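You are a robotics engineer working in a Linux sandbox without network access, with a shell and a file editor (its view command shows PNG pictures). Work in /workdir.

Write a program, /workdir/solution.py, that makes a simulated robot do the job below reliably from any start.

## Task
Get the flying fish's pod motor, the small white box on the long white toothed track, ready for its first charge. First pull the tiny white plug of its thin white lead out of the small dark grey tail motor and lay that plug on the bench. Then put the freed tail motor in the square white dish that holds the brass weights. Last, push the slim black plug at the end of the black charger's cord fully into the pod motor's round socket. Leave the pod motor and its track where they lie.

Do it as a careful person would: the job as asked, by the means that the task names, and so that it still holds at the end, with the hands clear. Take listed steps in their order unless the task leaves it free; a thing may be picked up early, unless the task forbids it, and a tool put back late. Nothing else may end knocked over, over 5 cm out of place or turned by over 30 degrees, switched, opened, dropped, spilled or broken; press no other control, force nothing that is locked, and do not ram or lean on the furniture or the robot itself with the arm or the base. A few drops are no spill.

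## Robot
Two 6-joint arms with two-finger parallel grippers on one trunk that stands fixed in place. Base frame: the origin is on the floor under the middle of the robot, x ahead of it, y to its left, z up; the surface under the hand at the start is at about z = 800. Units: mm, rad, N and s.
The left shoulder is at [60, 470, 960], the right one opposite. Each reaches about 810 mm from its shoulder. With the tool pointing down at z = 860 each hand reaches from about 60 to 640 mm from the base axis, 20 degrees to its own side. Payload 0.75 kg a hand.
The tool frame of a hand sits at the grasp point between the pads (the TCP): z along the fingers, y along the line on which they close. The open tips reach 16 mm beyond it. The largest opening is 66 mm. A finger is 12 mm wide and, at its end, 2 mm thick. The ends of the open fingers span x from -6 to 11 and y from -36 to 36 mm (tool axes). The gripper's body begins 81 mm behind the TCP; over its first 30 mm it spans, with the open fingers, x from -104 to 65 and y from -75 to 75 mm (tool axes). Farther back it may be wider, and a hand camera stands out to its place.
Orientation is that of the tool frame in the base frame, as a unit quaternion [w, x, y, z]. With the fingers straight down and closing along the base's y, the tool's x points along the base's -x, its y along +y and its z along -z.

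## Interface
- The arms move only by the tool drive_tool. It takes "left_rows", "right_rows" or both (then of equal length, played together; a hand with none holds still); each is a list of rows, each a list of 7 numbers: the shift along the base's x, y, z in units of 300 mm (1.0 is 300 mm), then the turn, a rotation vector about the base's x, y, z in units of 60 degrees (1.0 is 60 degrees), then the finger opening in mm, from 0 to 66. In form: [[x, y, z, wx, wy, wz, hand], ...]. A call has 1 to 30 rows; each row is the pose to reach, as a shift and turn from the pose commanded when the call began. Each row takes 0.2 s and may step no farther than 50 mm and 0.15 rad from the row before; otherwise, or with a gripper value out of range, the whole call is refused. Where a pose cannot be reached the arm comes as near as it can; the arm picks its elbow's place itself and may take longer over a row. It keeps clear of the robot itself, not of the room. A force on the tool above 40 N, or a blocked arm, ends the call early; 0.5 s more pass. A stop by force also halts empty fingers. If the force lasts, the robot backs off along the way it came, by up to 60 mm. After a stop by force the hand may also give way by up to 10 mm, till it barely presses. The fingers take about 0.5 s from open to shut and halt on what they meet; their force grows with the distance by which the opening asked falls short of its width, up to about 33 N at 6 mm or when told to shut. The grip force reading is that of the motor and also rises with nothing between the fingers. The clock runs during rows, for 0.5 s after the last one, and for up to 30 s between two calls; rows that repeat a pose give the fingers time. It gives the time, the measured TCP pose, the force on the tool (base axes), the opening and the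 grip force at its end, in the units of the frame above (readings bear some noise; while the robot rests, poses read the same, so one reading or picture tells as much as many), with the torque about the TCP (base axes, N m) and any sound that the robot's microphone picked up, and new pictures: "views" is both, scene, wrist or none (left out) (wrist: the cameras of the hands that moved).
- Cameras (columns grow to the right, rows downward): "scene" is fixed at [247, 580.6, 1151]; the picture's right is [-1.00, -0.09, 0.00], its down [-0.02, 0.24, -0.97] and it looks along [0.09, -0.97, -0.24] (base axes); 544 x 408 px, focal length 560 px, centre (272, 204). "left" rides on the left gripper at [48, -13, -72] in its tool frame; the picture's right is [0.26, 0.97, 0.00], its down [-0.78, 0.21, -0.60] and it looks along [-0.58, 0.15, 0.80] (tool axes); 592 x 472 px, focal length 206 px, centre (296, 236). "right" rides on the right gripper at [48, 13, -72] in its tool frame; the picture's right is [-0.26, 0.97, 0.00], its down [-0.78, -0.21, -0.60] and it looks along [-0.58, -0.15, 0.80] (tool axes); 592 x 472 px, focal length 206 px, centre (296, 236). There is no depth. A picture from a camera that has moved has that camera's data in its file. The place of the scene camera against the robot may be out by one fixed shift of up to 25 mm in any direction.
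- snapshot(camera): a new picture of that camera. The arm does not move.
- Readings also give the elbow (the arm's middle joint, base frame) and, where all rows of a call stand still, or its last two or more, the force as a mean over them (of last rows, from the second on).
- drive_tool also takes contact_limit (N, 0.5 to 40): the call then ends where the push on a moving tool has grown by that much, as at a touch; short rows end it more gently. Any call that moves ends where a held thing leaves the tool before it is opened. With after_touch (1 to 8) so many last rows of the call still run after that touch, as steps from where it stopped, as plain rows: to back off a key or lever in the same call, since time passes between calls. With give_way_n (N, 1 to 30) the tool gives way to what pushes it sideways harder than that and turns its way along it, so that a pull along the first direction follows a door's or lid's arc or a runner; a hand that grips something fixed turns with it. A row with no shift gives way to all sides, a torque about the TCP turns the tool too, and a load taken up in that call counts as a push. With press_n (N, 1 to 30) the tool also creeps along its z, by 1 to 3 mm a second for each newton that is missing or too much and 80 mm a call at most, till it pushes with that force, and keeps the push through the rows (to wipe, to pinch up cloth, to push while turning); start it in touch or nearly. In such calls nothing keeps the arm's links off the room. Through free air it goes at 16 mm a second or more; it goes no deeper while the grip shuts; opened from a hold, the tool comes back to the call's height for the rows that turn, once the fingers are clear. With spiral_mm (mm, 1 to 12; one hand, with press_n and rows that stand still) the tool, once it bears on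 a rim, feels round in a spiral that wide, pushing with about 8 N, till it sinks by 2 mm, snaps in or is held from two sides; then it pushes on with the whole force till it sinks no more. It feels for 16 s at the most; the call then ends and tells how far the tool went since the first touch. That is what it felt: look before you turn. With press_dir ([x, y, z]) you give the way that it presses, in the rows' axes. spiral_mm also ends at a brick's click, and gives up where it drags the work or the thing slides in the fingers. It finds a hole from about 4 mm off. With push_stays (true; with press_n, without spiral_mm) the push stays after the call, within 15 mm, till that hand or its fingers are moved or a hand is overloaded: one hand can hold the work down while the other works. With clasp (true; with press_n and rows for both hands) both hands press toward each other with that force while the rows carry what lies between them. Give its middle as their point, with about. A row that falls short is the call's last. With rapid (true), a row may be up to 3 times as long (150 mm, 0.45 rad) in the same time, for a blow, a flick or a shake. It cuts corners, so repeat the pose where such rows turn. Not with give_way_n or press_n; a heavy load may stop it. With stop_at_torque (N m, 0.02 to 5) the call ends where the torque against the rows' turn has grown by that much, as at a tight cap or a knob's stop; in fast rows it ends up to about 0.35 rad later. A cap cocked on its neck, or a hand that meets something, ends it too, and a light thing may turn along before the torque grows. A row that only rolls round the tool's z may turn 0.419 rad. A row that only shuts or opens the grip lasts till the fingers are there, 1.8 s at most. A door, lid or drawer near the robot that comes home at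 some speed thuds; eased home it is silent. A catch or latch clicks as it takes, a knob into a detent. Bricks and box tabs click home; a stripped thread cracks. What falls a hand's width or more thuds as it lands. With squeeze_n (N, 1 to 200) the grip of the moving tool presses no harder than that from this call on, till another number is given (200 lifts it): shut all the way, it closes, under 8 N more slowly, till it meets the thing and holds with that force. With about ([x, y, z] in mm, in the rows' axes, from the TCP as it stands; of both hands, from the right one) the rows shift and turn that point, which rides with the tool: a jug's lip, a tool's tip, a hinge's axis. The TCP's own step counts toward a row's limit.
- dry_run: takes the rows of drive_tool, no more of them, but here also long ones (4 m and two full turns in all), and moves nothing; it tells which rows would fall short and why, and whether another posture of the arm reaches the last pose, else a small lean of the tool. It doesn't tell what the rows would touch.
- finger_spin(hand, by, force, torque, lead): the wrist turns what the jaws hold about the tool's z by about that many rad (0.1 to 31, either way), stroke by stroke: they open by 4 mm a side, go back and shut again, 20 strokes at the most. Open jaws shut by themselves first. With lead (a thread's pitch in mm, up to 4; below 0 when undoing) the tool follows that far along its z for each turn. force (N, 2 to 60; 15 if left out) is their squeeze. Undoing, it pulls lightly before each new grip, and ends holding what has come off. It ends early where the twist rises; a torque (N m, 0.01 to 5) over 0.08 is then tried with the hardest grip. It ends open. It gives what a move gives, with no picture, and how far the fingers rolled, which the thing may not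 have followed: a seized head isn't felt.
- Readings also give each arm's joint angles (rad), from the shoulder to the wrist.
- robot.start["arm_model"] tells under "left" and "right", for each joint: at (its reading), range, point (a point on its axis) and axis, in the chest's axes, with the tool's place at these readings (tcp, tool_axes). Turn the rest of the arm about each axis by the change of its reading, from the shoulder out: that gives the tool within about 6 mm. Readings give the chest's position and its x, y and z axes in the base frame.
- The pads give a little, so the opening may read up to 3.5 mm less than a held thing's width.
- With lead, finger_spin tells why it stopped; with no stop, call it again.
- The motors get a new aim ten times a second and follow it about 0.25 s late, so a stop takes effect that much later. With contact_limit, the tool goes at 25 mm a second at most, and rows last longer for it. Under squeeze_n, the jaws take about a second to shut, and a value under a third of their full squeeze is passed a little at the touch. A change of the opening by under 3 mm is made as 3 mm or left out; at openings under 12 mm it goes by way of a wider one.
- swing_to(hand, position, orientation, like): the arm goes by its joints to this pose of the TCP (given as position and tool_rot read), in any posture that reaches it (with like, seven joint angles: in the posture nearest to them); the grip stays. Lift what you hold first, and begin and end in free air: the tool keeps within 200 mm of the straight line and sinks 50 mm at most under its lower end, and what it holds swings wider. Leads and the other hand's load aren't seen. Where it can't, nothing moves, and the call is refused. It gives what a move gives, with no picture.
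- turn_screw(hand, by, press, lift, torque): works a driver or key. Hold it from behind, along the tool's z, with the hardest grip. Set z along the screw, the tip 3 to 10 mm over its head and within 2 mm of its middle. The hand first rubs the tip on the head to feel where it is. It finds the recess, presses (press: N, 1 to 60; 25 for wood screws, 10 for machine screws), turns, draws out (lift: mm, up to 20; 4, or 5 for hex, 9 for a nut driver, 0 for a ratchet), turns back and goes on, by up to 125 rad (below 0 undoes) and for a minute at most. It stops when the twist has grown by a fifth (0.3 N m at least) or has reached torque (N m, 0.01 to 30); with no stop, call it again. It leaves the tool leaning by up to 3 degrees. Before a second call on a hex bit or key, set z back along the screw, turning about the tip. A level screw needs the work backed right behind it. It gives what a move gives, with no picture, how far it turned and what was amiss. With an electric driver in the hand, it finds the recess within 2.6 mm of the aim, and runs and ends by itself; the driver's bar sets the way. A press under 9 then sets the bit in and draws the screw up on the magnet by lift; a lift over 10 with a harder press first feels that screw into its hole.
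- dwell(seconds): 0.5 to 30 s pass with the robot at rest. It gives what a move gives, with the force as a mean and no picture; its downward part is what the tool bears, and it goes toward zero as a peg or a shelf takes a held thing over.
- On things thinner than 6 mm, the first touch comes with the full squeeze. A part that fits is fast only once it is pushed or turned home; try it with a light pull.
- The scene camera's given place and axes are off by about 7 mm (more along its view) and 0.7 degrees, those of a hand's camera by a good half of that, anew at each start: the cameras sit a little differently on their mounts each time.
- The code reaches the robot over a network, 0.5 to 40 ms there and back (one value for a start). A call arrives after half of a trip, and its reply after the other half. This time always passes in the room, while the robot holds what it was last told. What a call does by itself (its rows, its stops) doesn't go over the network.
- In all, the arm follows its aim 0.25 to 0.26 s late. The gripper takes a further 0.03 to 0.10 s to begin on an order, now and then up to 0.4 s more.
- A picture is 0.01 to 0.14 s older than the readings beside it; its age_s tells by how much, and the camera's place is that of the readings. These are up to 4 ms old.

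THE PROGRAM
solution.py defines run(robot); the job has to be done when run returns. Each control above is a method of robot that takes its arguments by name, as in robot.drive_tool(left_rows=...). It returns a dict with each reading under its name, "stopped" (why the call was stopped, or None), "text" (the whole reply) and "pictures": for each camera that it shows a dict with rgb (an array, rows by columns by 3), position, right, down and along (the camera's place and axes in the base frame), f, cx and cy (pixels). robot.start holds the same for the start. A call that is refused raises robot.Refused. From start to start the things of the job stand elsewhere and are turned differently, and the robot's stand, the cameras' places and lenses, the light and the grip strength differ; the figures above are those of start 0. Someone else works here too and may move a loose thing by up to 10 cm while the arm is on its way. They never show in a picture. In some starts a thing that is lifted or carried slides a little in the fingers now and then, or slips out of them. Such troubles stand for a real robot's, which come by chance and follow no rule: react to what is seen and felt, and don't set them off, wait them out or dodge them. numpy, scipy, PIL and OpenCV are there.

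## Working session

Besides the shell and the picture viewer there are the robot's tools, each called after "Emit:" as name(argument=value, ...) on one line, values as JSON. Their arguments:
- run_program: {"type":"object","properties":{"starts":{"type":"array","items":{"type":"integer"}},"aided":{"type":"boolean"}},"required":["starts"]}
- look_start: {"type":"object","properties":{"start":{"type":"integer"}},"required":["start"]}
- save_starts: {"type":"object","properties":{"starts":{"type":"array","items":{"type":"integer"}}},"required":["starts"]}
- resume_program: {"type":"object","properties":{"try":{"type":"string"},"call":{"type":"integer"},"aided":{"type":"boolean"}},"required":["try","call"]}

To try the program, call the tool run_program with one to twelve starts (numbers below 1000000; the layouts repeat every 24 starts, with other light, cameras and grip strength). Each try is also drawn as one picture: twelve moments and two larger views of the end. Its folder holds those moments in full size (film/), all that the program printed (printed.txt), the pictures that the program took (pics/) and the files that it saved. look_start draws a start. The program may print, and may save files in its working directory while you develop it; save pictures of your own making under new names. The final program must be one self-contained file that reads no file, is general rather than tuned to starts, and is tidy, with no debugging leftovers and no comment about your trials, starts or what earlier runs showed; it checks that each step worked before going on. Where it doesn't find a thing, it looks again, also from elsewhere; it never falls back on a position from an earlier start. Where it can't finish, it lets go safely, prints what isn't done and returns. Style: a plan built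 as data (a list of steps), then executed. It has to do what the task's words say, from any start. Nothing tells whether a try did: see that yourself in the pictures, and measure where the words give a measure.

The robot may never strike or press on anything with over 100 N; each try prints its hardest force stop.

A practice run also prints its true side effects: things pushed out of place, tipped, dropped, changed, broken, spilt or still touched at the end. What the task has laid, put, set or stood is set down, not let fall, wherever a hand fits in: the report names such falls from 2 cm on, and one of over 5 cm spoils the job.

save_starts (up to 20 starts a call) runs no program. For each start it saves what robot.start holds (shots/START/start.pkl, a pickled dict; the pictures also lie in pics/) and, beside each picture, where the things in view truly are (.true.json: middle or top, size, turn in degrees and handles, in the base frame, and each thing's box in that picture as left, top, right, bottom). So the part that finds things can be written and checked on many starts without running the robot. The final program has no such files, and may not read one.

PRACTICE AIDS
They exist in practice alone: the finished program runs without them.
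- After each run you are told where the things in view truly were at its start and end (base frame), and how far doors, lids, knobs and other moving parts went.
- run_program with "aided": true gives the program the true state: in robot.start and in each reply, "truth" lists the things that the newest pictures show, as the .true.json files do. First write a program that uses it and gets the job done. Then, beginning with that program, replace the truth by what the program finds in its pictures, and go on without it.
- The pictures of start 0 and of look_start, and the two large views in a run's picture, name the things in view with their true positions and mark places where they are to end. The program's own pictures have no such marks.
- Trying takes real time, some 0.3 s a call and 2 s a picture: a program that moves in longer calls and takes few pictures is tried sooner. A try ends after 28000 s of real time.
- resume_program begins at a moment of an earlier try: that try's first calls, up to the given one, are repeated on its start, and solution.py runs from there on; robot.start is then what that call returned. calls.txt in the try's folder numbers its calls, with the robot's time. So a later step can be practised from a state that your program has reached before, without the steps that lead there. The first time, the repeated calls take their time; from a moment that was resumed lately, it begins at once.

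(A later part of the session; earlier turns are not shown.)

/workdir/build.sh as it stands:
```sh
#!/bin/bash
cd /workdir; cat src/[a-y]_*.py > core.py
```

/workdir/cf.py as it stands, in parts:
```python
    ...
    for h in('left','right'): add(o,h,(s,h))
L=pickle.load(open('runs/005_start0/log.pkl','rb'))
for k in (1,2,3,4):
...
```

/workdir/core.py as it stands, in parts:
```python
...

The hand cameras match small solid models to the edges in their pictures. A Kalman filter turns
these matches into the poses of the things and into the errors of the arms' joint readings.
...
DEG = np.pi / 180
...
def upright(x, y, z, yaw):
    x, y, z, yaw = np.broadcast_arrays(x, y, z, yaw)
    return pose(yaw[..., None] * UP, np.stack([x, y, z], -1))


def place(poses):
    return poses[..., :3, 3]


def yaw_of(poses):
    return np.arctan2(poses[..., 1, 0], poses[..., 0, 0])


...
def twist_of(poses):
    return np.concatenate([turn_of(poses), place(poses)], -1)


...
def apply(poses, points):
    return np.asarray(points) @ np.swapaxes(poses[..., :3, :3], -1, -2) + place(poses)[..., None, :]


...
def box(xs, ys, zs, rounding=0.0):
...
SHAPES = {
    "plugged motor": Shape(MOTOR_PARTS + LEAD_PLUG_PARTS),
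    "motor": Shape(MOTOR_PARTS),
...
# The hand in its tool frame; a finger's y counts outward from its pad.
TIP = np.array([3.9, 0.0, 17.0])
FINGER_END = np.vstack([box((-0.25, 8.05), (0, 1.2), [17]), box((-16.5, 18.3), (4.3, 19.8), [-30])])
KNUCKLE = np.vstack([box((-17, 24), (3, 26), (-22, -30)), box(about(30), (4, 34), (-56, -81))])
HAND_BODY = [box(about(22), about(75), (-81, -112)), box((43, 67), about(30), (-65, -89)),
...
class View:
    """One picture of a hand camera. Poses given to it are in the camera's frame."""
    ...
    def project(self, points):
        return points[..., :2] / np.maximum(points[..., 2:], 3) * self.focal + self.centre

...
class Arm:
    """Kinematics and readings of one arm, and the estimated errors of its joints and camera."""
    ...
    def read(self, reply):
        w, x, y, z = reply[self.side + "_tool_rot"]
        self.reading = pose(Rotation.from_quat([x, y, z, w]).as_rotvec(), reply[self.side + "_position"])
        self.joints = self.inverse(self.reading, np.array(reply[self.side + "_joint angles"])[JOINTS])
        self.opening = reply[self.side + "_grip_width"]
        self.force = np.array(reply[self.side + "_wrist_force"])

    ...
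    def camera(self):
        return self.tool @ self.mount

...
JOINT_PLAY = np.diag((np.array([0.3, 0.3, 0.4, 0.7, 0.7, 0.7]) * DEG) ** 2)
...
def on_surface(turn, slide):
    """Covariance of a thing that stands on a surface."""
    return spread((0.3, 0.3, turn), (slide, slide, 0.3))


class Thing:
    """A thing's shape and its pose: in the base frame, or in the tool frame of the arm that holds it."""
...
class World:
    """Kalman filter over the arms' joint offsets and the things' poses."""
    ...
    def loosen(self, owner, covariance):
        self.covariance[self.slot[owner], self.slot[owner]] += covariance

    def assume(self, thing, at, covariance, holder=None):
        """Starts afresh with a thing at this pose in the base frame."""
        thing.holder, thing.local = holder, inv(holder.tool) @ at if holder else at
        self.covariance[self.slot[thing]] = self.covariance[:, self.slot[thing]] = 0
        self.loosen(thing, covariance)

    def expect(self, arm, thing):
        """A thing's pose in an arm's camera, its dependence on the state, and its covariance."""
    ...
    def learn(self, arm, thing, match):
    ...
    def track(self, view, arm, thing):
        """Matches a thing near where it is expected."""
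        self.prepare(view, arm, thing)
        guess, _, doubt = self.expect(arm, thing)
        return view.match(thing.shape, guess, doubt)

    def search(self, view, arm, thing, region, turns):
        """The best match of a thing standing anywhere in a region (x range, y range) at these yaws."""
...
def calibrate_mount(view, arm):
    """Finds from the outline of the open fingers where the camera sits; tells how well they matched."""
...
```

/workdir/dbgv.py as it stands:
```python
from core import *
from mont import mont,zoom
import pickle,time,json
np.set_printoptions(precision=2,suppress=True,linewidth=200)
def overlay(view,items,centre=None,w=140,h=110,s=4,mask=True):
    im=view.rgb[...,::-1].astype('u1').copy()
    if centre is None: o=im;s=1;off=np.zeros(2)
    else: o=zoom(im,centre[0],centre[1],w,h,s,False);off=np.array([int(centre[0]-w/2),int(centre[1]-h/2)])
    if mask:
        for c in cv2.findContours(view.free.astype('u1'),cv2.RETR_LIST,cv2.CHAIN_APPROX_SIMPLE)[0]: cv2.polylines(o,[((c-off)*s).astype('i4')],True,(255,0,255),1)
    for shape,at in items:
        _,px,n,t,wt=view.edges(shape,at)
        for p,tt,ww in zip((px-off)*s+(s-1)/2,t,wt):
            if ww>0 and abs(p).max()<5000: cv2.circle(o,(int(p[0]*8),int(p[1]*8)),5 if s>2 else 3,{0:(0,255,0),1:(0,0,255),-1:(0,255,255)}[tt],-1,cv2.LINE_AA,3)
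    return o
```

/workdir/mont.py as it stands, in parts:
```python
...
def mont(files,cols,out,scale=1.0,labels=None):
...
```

```bash
cd /workdir && python3 - <<'E'
s=open('src/b_shapes.py').read()
a=s.index("TIP = np.array");b=s.index("KNUCKLE =")
s=s[:a]+'''TIP = np.array([3.8, 0.0, 15.0])
FINGER_END = np.vstack([box((-1.15, 8.8), (0, 1.6), [15]), box((-16.75, 18.05), (4.15, 20.8), [-30])])
'''+s[b:]
open('src/b_shapes.py','w').write(s)
E
./build.sh
cat > t2.py <<'E'
from dbgv import *
L=pickle.load(open('runs/005_start0/log.pkl','rb'))
arms=[Arm(h,L[0]) for h in('left','right')]
for a in arms: a.mount=inv(calibrate_mount(View(L[0]['pictures'][a.side]),a).at)
T=[Thing('pod','pod',800),Thing('dish','dish',800),Thing('motor','plugged motor',800),Thing('plug','plug',800)]
W=World(arms,T)
for t,p in zip(T,[(350,-25,800,0),(459,-18,800,95*DEG),(490,-130,800,0),(370,-261,800,0)]): W.assume(t,upright(*p)@upright(5,-5,0,.05),on_surface(5,10))
out=[]
for k,o in enumerate(L):
    for a in arms:
        q=a.joints;a.read(o);W.loosen(a,JOINT_PLAY*min(1,norm(a.joints-q)/.4))
    for a in arms:
        if a.side not in o['pictures'] or 1<k<7: continue
        t0=time.time();v=View(o['pictures'][a.side]);s='';items=[]
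        for t in T:
            g,_,d=W.expect(a,t);u=v.project(apply(g,[t.shape.middle]))[0]
            if norm(place(g))>400 or place(g)[2]<20 or (np.abs(u-v.centre)>v.centre).any(): continue
            m=W.track(v,a,t)
            if m is None: continue
            e=twist_of(inv(g)@m.at);s+=' %s d%3.0f q%.2f s%.2f e%4.1f/%.1f'%(t.name,norm(place(g)),m.quality,m.shown,norm(e[3:]),norm(e[:3])/DEG)
            if m.quality>.4 and m.shown>.35: W.learn(a,t,m)
            else: s+='X'
            items.append((t.shape,m.at))
        print(k,a.side[0],'%.1fs'%(time.time()-t0),s,(a.offsets/DEG).round(1));out.append(overlay(v,items));cv2.putText(out[-1],str(k),(4,16),0,.6,(0,255,255),2)
for t in T: print(t.name,place(t.at),yaw_of(t.at)/DEG)
pickle.dump(out,open('v/o.pkl','wb'));mont(out[2:14],4,'v/a.png',.8)
E
python3 t2.py
```

```text
0 l 0.3s  pod d356 q0.89 s1.00 e20.5/2.0 dish d394 q0.87 s0.95 e 5.4/1.2 [ 0.6  0.7 -0.5 -1.4 -1.7  0.2]
0 r 0.1s  [0. 0. 0. 0. 0. 0.]
1 l 0.3s  pod d346 q0.80 s1.00 e 8.7/0.6 dish d371 q0.78 s1.00 e 2.3/0.2 [ 0.7  0.5 -0.2 -1.6 -1.3 -1.4]
1 r 0.5s  pod d374 q0.19 s0.55 e122.2/10.5X motor d339 q0.61 s1.00 e 9.3/2.6 plug d248 q0.68 s1.00 e 2.7/2.1 [-1.3  0.7 -0.1  1.8  0.8 -0.1]
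7 r 0.5s  pod d275 q0.00 s0.00 e 1.4/1.3X dish d254 q0.70 s0.73 e12.2/1.4 motor d178 q0.68 s1.00 e 6.1/1.6 [-1.8  0.5 -0.6  3.6  2.8 -0.2]
8 r 0.5s  pod d280 q0.92 s0.24 e 2.0/0.4X dish d258 q0.50 s0.74 e 2.5/0.9 motor d156 q0.68 s1.00 e 0.8/0.5 [-1.6  0.2 -0.2  3.3  2.7 -0. ]
9 r 0.5s  pod d270 q0.56 s0.77 e22.4/3.5 dish d242 q0.33 s0.91 e 1.2/0.7X motor d158 q0.30 s1.00 e12.1/2.5X [-1.1 -0.2 -0.9  4.9  0.8  0.1]
10 r 0.5s  pod d310 q0.65 s0.87 e24.7/3.1 dish d261 q0.57 s0.83 e 0.6/0.8 motor d165 q0.66 s1.00 e 1.1/0.7 [-1.3  0.8 -1.6  2.8  3.  -0.1]
11 r 0.3s  dish d227 q0.48 s0.46 e 3.8/0.8 motor d155 q0.62 s1.00 e 0.7/0.4 [-1.5  0.8 -1.3  3.1  2.7  0.1]
12 r 0.3s  dish d223 q0.68 s0.75 e 4.7/0.5 motor d161 q0.60 s1.00 e 3.1/0.4 [-1.7  0.6 -1.2  3.1  3.   0. ]
13 r 0.3s  dish d183 q0.85 s0.33 e 2.0/0.3X motor d152 q0.58 s0.85 e 2.4/1.6 [-1.9  0.8 -1.1  2.3  2.3 -0.4]
14 r 0.3s  motor d150 q0.58 s1.00 e 2.5/1.3 [-1.9  0.6 -1.1  3.4  2.6 -0.5]
15 r 0.3s  dish d187 q0.89 s0.41 e 1.0/1.0 motor d160 q0.69 s0.95 e 1.9/0.5 [-2.3  0.7 -1.1  4.2  2.6 -1.1]
16 r 0.3s  motor d151 q0.61 s0.95 e 3.2/0.8 plug d221 q0.57 s1.00 e 1.7/0.5 [-2.1  0.4 -1.1  3.7  2.3 -1. ]
17 r 0.5s  pod d248 q0.68 s0.67 e 2.4/0.8 motor d145 q0.64 s1.00 e 4.7/0.7 [-1.8  0.9 -1.6  3.4  3.  -0.5]
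18 r 0.6s  pod d251 q0.73 s1.00 e 0.8/0.4 dish d203 q0.84 s0.72 e 0.8/0.8 motor d166 q0.59 s1.00 e 0.8/0.6 plug d258 q0.63 s0.75 e 1.6/0.5 [-1.8  0.9 -1.6  3.4  3.1 -0. ]
19 r 0.5s  dish d226 q0.75 s0.70 e 2.4/0.5 motor d203 q0.58 s1.00 e 1.2/1.1 plug d251 q0.63 s1.00 e 0.7/0.3 [-2.1  0.9 -1.7  3.7  3.1 -0.4]
21 r 0.3s  pod d183 q0.83 s1.00 e 1.8/0.3 dish d220 q0.61 s0.72 e 1.3/0.5 [-1.9  0.7 -1.2  3.5  2.9 -0.1]
22 r 0.3s  pod d157 q0.83 s1.00 e 2.7/0.6 dish d202 q0.69 s0.69 e 1.2/0.7 [-1.6  0.5 -1.   3.   2.8  0.7]
23 r 0.3s  pod d163 q0.84 s0.99 e 0.8/0.3 dish d207 q0.77 s0.77 e 0.6/0.5 [-1.7  0.5 -1.   3.3  2.7  0.3]
24 r 0.5s  pod d158 q0.75 s0.87 e 1.1/0.6 dish d236 q0.52 s0.77 e 0.6/0.3 motor d237 q0.59 s0.16 e 1.0/0.2X [-1.7  0.7 -1.1  3.6  2.8  0.3]
25 r 0.3s  pod d170 q0.78 s1.00 e 2.0/0.9 dish d169 q0.81 s0.57 e 0.5/0.5 [-1.7  0.6 -1.2  3.2  3.1  0.2]
26 r 0.6s  pod d157 q0.72 s0.90 e 1.5/1.2 dish d246 q0.61 s0.69 e 0.5/0.3 motor d283 q0.66 s0.65 e 1.9/0.5 plug d270 q0.65 s1.00 e 1.4/0.3 [-2.1  0.3 -0.9  3.4  2.6 -0.7]
27 r 0.6s  pod d155 q0.77 s1.00 e 0.8/0.9 dish d235 q0.60 s0.89 e 0.3/0.6 motor d273 q0.61 s0.45 e 1.6/0.3 plug d272 q0.67 s0.57 e 0.3/0.0 [-2.1  0.4 -0.9  3.5  2.6 -0.6]
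28 r 0.4s  pod d199 q0.84 s0.89 e 1.8/0.4 dish d247 q0.82 s0.80 e 1.0/0.1 [-2.1  0.4 -0.8  3.5  2.6 -0.4]
29 r 0.5s  dish d348 q0.61 s0.19 e 4.5/0.6X motor d285 q0.66 s1.00 e 4.5/0.3 plug d177 q0.56 s1.00 e 0.2/0.1 [-1.8  0.8 -0.7  3.4  2.3 -0.3]
30 r 0.5s  pod d353 q0.74 s1.00 e 4.3/0.5 dish d373 q0.59 s1.00 e 0.3/0.5 motor d287 q0.59 s0.40 e 0.3/0.1 plug d155 q0.78 s1.00 e 0.6/0.1 [-1.4  0.7 -0.9  3.2  2.8  0.2]
31 r 0.5s  pod d328 q0.78 s1.00 e 0.6/0.0 dish d350 q0.60 s1.00 e 0.4/0.3 motor d269 q0.53 s0.16 e 0.6/0.2X plug d141 q0.80 s1.00 e 0.4/0.1 [-1.4  0.6 -1.   3.   2.9  0.3]
32 r 0.5s  pod d306 q0.00 s0.00 e 1.7/0.4X motor d289 q0.62 s0.63 e 0.5/0.1 plug d144 q0.66 s1.00 e 0.4/0.0 [-1.4  0.6 -0.9  3.1  2.8  0.3]
33 r 0.2s  plug d140 q0.69 s1.00 e 2.6/0.3 [-1.5  0.5 -0.9  2.7  2.9  0.5]
34 r 0.3s  plug d205 q0.71 s1.00 e 0.8/0.2 [-1.5  0.6 -0.9  2.8  2.9  0.5]
36 l 0.5s  pod d193 q0.90 s1.00 e 0.8/0.2 dish d226 q0.81 s0.95 e 0.5/0.4 motor d304 q0.47 s0.06 e 0.1/0.0X plug d376 q0.68 s1.00 e 0.6/0.1 [ 1.1  0.4 -0.3 -1.7 -1.1 -2.2]
37 l 0.4s  pod d146 q0.87 s1.00 e 0.3/0.3 dish d187 q0.78 s0.54 e 1.2/0.5 plug d360 q0.58 s1.00 e 0.5/0.1 [ 1.2  0.2 -0.1 -1.9 -1.2 -1.7]
38 l 0.6s  pod d154 q0.67 s1.00 e 1.7/0.6 dish d237 q0.66 s0.74 e 1.9/0.7 motor d308 q0.65 s1.00 e 1.4/0.4 [ 1.   0.2  0.2 -1.9 -2.  -1.3]
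39 l 0.5s  pod d155 q0.84 s0.97 e 1.2/0.6 dish d227 q0.64 s0.88 e 0.7/0.5 motor d290 q0.60 s1.00 e 0.8/0.1 [ 1.   0.   0.5 -1.9 -2.1 -1.4]
40 l 0.5s  pod d154 q0.85 s1.00 e 4.1/1.3 dish d156 q0.81 s0.36 e 0.4/0.4 motor d239 q0.62 s0.78 e 0.5/0.2 [ 1.3 -0.1  0.4 -2.1 -1.3 -1.8]
41 l 0.4s  pod d151 q0.82 s0.78 e 0.8/0.3 motor d237 q0.65 s0.47 e 0.7/0.3 [ 1.4 -0.1  0.4 -2.2 -1.4 -1.5]
43 l 0.6s  pod d157 q0.73 s0.66 e 2.6/0.2 dish d171 q0.68 s0.97 e 1.1/0.6 motor d265 q0.58 s1.00 e 0.4/0.2 [ 1.1  0.2 -0.2 -1.9 -0.8 -1.8]
44 l 0.4s  dish d175 q0.74 s0.88 e 0.9/0.4 motor d255 q0.63 s1.00 e 0.3/0.2 [ 1.   0.2 -0.3 -1.3 -0.8 -2.3]
45 l 0.3s  dish d179 q0.81 s0.95 e 1.3/0.4 motor d248 q0.67 s0.56 e 0.7/0.3 [ 1.1  0.3 -0.4 -1.5 -1.  -1.8]
46 l 0.5s  pod d188 q0.76 s0.68 e 2.4/0.9 dish d172 q0.79 s0.97 e 0.4/0.2 motor d260 q0.61 s1.00 e 0.2/0.3 [ 1.1  0.2 -0.3 -1.9 -0.8 -1.9]
pod [348.38 -24.94 800.35] -0.5177940881821071
dish [457.57 -18.74 799.4 ] 94.7361498108413
motor [ 486.88 -131.74  800.36] -1.0037182926825217
plug [ 366.59 -261.08  799.96] -0.3651701950416313
```

View /workdir/v/a.png

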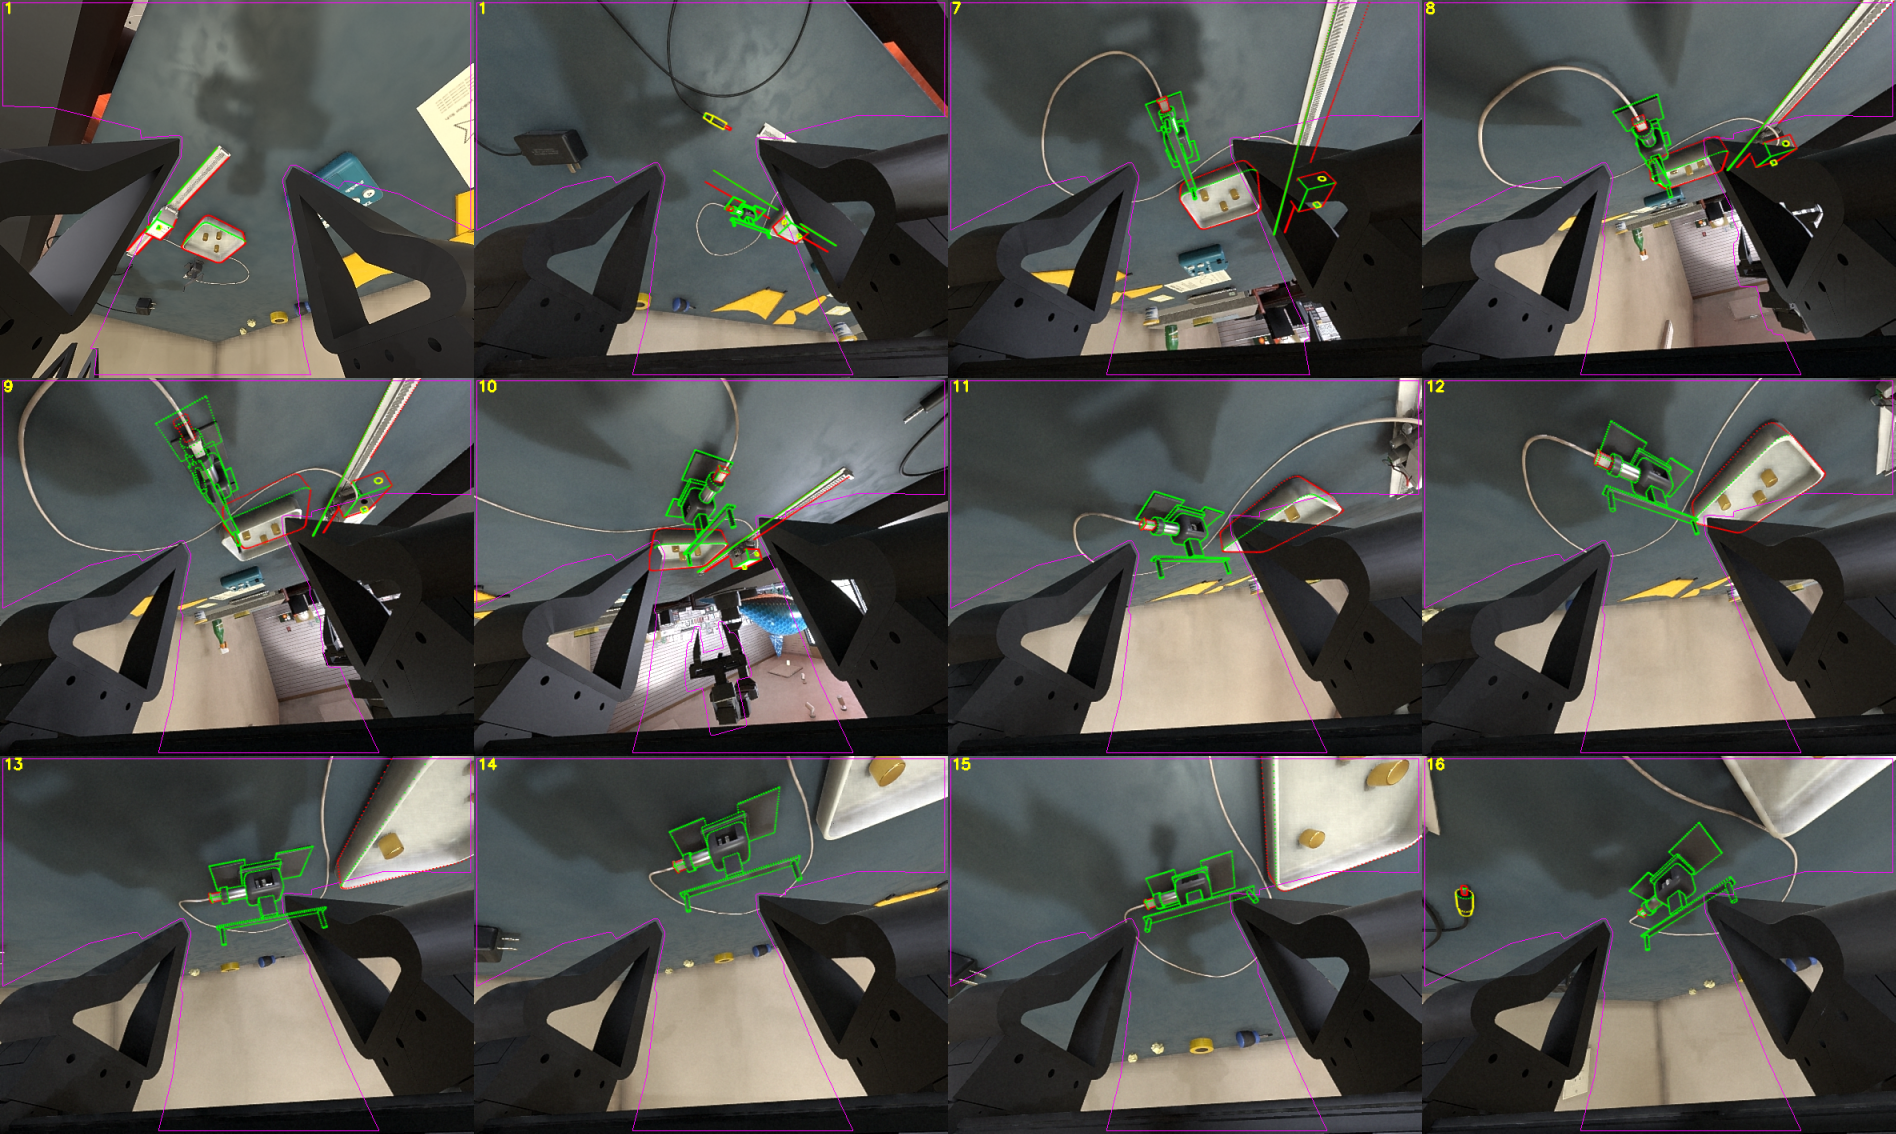

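```bash
cd /workdir && cat > t3.py <<'E'
from dbgv import *
import sys
NM={'pod':'toothed track','dish':'parts dish','motor':'tail motor','plug':'charger plug'}
for s in range(int(sys.argv[1]),24,2):
    o=pickle.load(open(f'shots/{s}/start.pkl','rb'))
    tr={}
    for c in('left','right','scene'):
        for e in json.load(open(f'shots/{s}/pics/000_{c}.true.json')): tr[e['name']]=e
    arms=[Arm(h,o) for h in('left','right')]
    T=[Thing('pod','pod',800),Thing('dish','dish',800),Thing('motor','plugged motor',800),Thing('plug','plug',800)]
    W=World(arms,T)
    for a in arms:
        v=View(o['pictures'][a.side]);a.mount=inv(calibrate_mount(v,a).at);line='%2d %s h%3.0f'%(s,a.side[0],place(a.camera)[2]-800)
        for t in T:
            t0=time.time();m=W.search(v,a,t,((250,700),(-400,250)),np.arange(0,90 if t.name=='dish' else 360,8)*DEG)
            if m is None: line+=' | none';continue
            p=place(a.camera@m.at);e=norm(p[:2]-tr[NM[t.name]]['centre'][:2]) if NM[t.name] in tr else -1
            line+=' | %s %s q%.2f s%.1f e%3.0f y%4.0f'%(t.name[:2],'OK' if e<30 else '--',m.quality,m.shown,e,yaw_of(a.camera@m.at)/DEG)
        print(line,'%.1fs'%(time.time()-t0),flush=True)
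E
export OMP_NUM_THREADS=1 OPENBLAS_NUM_THREADS=1; (python3 t3.py 0 > v/a0.txt & python3 t3.py 1 > v/a1.txt; wait); cat v/a0.txt v/a1.txt | sort -n | head -32
```

```text
Traceback (most recent call last):
  File "/workdir/t3.py", line 8, in <module>
    for e in json.load(open(f'shots/{s}/pics/000_{c}.true.json')): tr[e['name']]=e
                                                                      ~^^^^^^^^
TypeError: string indices must be integers, not 'str'
Traceback (most recent call last):
  File "/workdir/t3.py", line 8, in <module>
    for e in json.load(open(f'shots/{s}/pics/000_{c}.true.json')): tr[e['name']]=e
                                                                      ~^^^^^^^^
TypeError: string indices must be integers, not 'str'
```

```bash
cd /workdir && head -c 500 shots/0/pics/000_left.true.json; echo; cat summ.py | head -12
```

```text
{"time_s": 0.0, "things": [{"name": "tail motor", "centre": [490.0, -130.0, 813.0], "size": [32.0, 26.0, 76.0], "yaw": 0.0, "tilt": 90, "foot_top_z": [800.0, 826.0], "box": [206, 213, 214, 227]}, {"name": "parts dish", "centre": [459.0, -18.0, 811.0], "size": [100.0, 100.0, 22.0], "yaw": 95.0, "tilt": 0, "foot_top_z": [800.0, 822.0], "box": [222, 189, 282, 244]}, {"name": "charger plug", "centre": [370.0, -261.0, 805.0], "size": [9.0, 9.0, 40.0], "yaw": 0.0, "tilt": 90, "foot_top_z": [800.0, 809
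import json,pickle,glob
for s in range(24):
    T={}
    for c in ['scene','left','right']:
        for t in json.load(open(f'shots/{s}/pics/000_{c}.true.json'))['things']:
            T.setdefault(t['name'],t)
    d=pickle.load(open(f'shots/{s}/start.pkl','rb'))
    print('==',s,d['left_position'],d['right_position'],d['chest position'],d['pictures']['scene']['position'],d['pictures']['scene']['along'])
    for n in ['tail motor','parts dish','charger plug','pod motor','toothed track','rocker arm','remote control','tail lead','charger cord']:
        t=T.get(n)
        if t: print('   ',n,{k:v for k,v in t.items() if k in('centre','yaw','axis','corners','foot_top_z','pivot')})
    print('   other',[n for n in T if n not in ['tail motor','parts dish','charger plug','pod motor','toothed track','rocker arm','remote control','tail lead','charger cord','brass ballast weight','battery lid catch','battery lid','dive key','climb key']])
```

```bash
cd /workdir && sed -i "s/.true.json')): tr/.true.json'))['things']: tr/" t3.py; export OMP_NUM_THREADS=1 OPENBLAS_NUM_THREADS=1; (python3 t3.py 0 > v/a0.txt & python3 t3.py 1 > v/a1.txt; wait); cat v/a0.txt v/a1.txt | sort -n | head -30
```

```text
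 0 l h334 | po OK q0.89 s1.0 e 13 y   2 | di OK q0.89 s1.0 e 15 y   7 | mo -- q0.45 s1.0 e162 y-173 | pl -- q0.45 s1.0 e263 y-101 0.6s
 0 r h418 | po -- q0.62 s1.0 e101 y-179 | di -- q0.49 s0.7 e147 y   1 | mo -- q0.43 s1.0 e192 y-169 | pl OK q0.74 s1.0 e 25 y   1 0.3s
 1 l h332 | po OK q0.92 s1.0 e 23 y  -5 | di OK q0.81 s1.0 e 29 y 100 | mo -- q0.50 s1.0 e156 y 177 | pl -- q0.76 s1.0 e 40 y  -5 0.6s
 1 r h361 | po OK q0.80 s1.0 e 15 y-178 | di OK q0.63 s0.5 e  3 y  19 | mo -- q0.42 s1.0 e202 y-178 | pl OK q0.57 s1.0 e  9 y   2 0.4s
 2 l h304 | po OK q0.91 s0.7 e 12 y  -2 | di OK q0.85 s0.9 e 19 y  14 | mo -- q0.44 s1.0 e337 y 165 | pl -- q0.51 s1.0 e167 y  -2 0.7s
 2 r h367 | po OK q0.85 s0.9 e  9 y  -3 | di -- q0.47 s0.8 e246 y  87 | mo -- q0.39 s0.8 e137 y-150 | pl OK q0.73 s1.0 e 11 y  -3 0.4s
 3 l h303 | po OK q0.90 s1.0 e 15 y   2 | di OK q0.88 s1.0 e 14 y  -8 | mo -- q0.43 s0.9 e293 y  92 | pl OK q0.77 s1.0 e 21 y   1 0.7s
 3 r h297 | po OK q0.81 s1.0 e  7 y   0 | di -- q0.41 s0.9 e256 y   0 | mo -- q0.41 s1.0 e133 y   0 | pl OK q0.71 s1.0 e  4 y   1 0.6s
 4 l h301 | po OK q0.91 s1.0 e 10 y   2 | di OK q0.79 s1.0 e 11 y  54 | mo -- q0.44 s1.0 e130 y   2 | pl OK q0.84 s1.0 e 19 y   2 0.6s
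 4 r h297 | po -- q0.52 s0.6 e 47 y 179 | di -- q0.34 s0.6 e399 y  93 | mo -- q0.47 s1.0 e147 y 179 | pl OK q0.84 s1.0 e  8 y   0 0.6s
 5 l h353 | po OK q0.85 s1.0 e  8 y   1 | di -- q0.34 s0.9 e228 y  -2 | mo -- q0.49 s1.0 e125 y-178 | pl -- q0.44 s1.0 e388 y   0 0.4s
 5 r h319 | po -- q0.38 s1.0 e 98 y  -1 | di -- q0.30 s1.0 e306 y  -1 | mo -- q0.47 s1.0 e141 y  -1 | pl OK q0.69 s1.0 e  5 y  -0 0.5s
 6 l h296 | po OK q0.87 s1.0 e 16 y  -4 | di OK q0.86 s1.0 e 18 y  80 | mo -- q0.51 s1.0 e328 y  -9 | pl -- q0.60 s1.0 e554 y -45 0.9s
 6 r h410 | po OK q0.86 s1.0 e  8 y 177 | di -- q0.51 s0.6 e147 y  89 | mo -- q0.51 s1.0 e137 y 177 | pl OK q0.71 s1.0 e  9 y  -3 0.3s
 7 l h295 | po OK q0.92 s1.0 e  9 y   4 | di OK q0.85 s1.0 e 17 y  41 | mo -- q0.47 s1.0 e143 y   4 | pl OK q0.78 s1.0 e 18 y   4 0.9s
 7 r h388 | po -- q0.87 s1.0 e 39 y  -3 | di -- q0.41 s0.9 e196 y  87 | mo -- q0.45 s1.0 e110 y  -2 | pl -- q0.74 s1.0 e 32 y  -2 0.4s
 8 l h345 | po OK q0.92 s1.0 e 12 y  -1 | di OK q0.79 s1.0 e 10 y   7 | mo -- q0.50 s1.0 e149 y  -1 | pl -- q0.46 s1.0 e359 y -92 0.5s
 8 r h332 | po -- q0.43 s1.0 e113 y-177 | di -- q0.35 s0.9 e231 y  93 | mo -- q0.40 s1.0 e148 y   2 | pl OK q0.82 s1.0 e  7 y   3 0.5s
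 9 l h320 | po OK q0.88 s1.0 e 26 y   3 | di OK q0.80 s1.0 e 29 y  78 | mo -- q0.51 s1.0 e237 y-175 | pl -- q0.52 s1.0 e509 y -11 0.5s
 9 r h342 | po OK q0.87 s0.7 e 13 y   0 | di -- q0.32 s1.0 e243 y  90 | mo -- q0.42 s1.0 e134 y   0 | pl OK q0.84 s1.0 e 14 y   1 0.5s
10 l h300 | po OK q0.85 s1.0 e  4 y  -0 | di OK q0.79 s1.0 e  7 y  16 | mo -- q0.43 s1.0 e268 y   0 | pl -- q0.52 s1.0 e531 y -25 0.7s
10 r h351 | po OK q0.79 s1.0 e 18 y-179 | di -- q0.38 s0.9 e232 y   1 | mo -- q0.45 s1.0 e214 y   1 | pl -- q0.51 s1.0 e205 y -92 0.5s
11 l h342 | po OK q0.92 s1.0 e 15 y  -0 | di OK q0.75 s1.0 e 13 y  -1 | mo -- q0.48 s1.0 e149 y   1 | pl -- q0.51 s1.0 e339 y  91 0.5s
11 r h406 | po OK q0.86 s1.0 e  7 y   0 | di -- q0.31 s0.9 e278 y  90 | mo -- q0.49 s1.0 e133 y  -0 | pl OK q0.77 s1.0 e  9 y   1 0.3s
12 l h344 | po OK q0.91 s1.0 e  6 y  -1 | di OK q0.74 s1.0 e  3 y  53 | mo -- q0.45 s1.0 e142 y-180 | pl -- q0.56 s1.0 e395 y  51 0.5s
12 r h368 | po OK q0.78 s1.0 e 29 y  -5 | di -- q0.41 s0.9 e206 y  -5 | mo -- q0.51 s1.0 e123 y 175 | pl OK q0.66 s1.0 e 23 y  -3 0.5s
13 l h337 | po OK q0.90 s1.0 e 22 y  -1 | di OK q0.74 s0.7 e 16 y  48 | mo -- q0.47 s1.0 e360 y 177 | pl -- q0.58 s1.0 e521 y -13 0.5s
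13 r h309 | po OK q0.89 s1.0 e 17 y   1 | di -- q0.40 s0.8 e 95 y  90 | mo -- q0.39 s1.0 e163 y 179 | pl OK q0.71 s1.0 e 18 y   2 0.6s
14 l h303 | po OK q0.77 s1.0 e  5 y-178 | di OK q0.84 s0.8 e 14 y  34 | mo -- q0.40 s1.0 e149 y   1 | pl OK q0.80 s1.0 e 14 y   2 0.8s
14 r h374 | po OK q0.86 s1.0 e 26 y   4 | di -- q0.49 s0.7 e 98 y   5 | mo OK q0.63 s1.0 e 27 y   6 | pl -- q0.76 s1.0 e 42 y   5 0.5s
```

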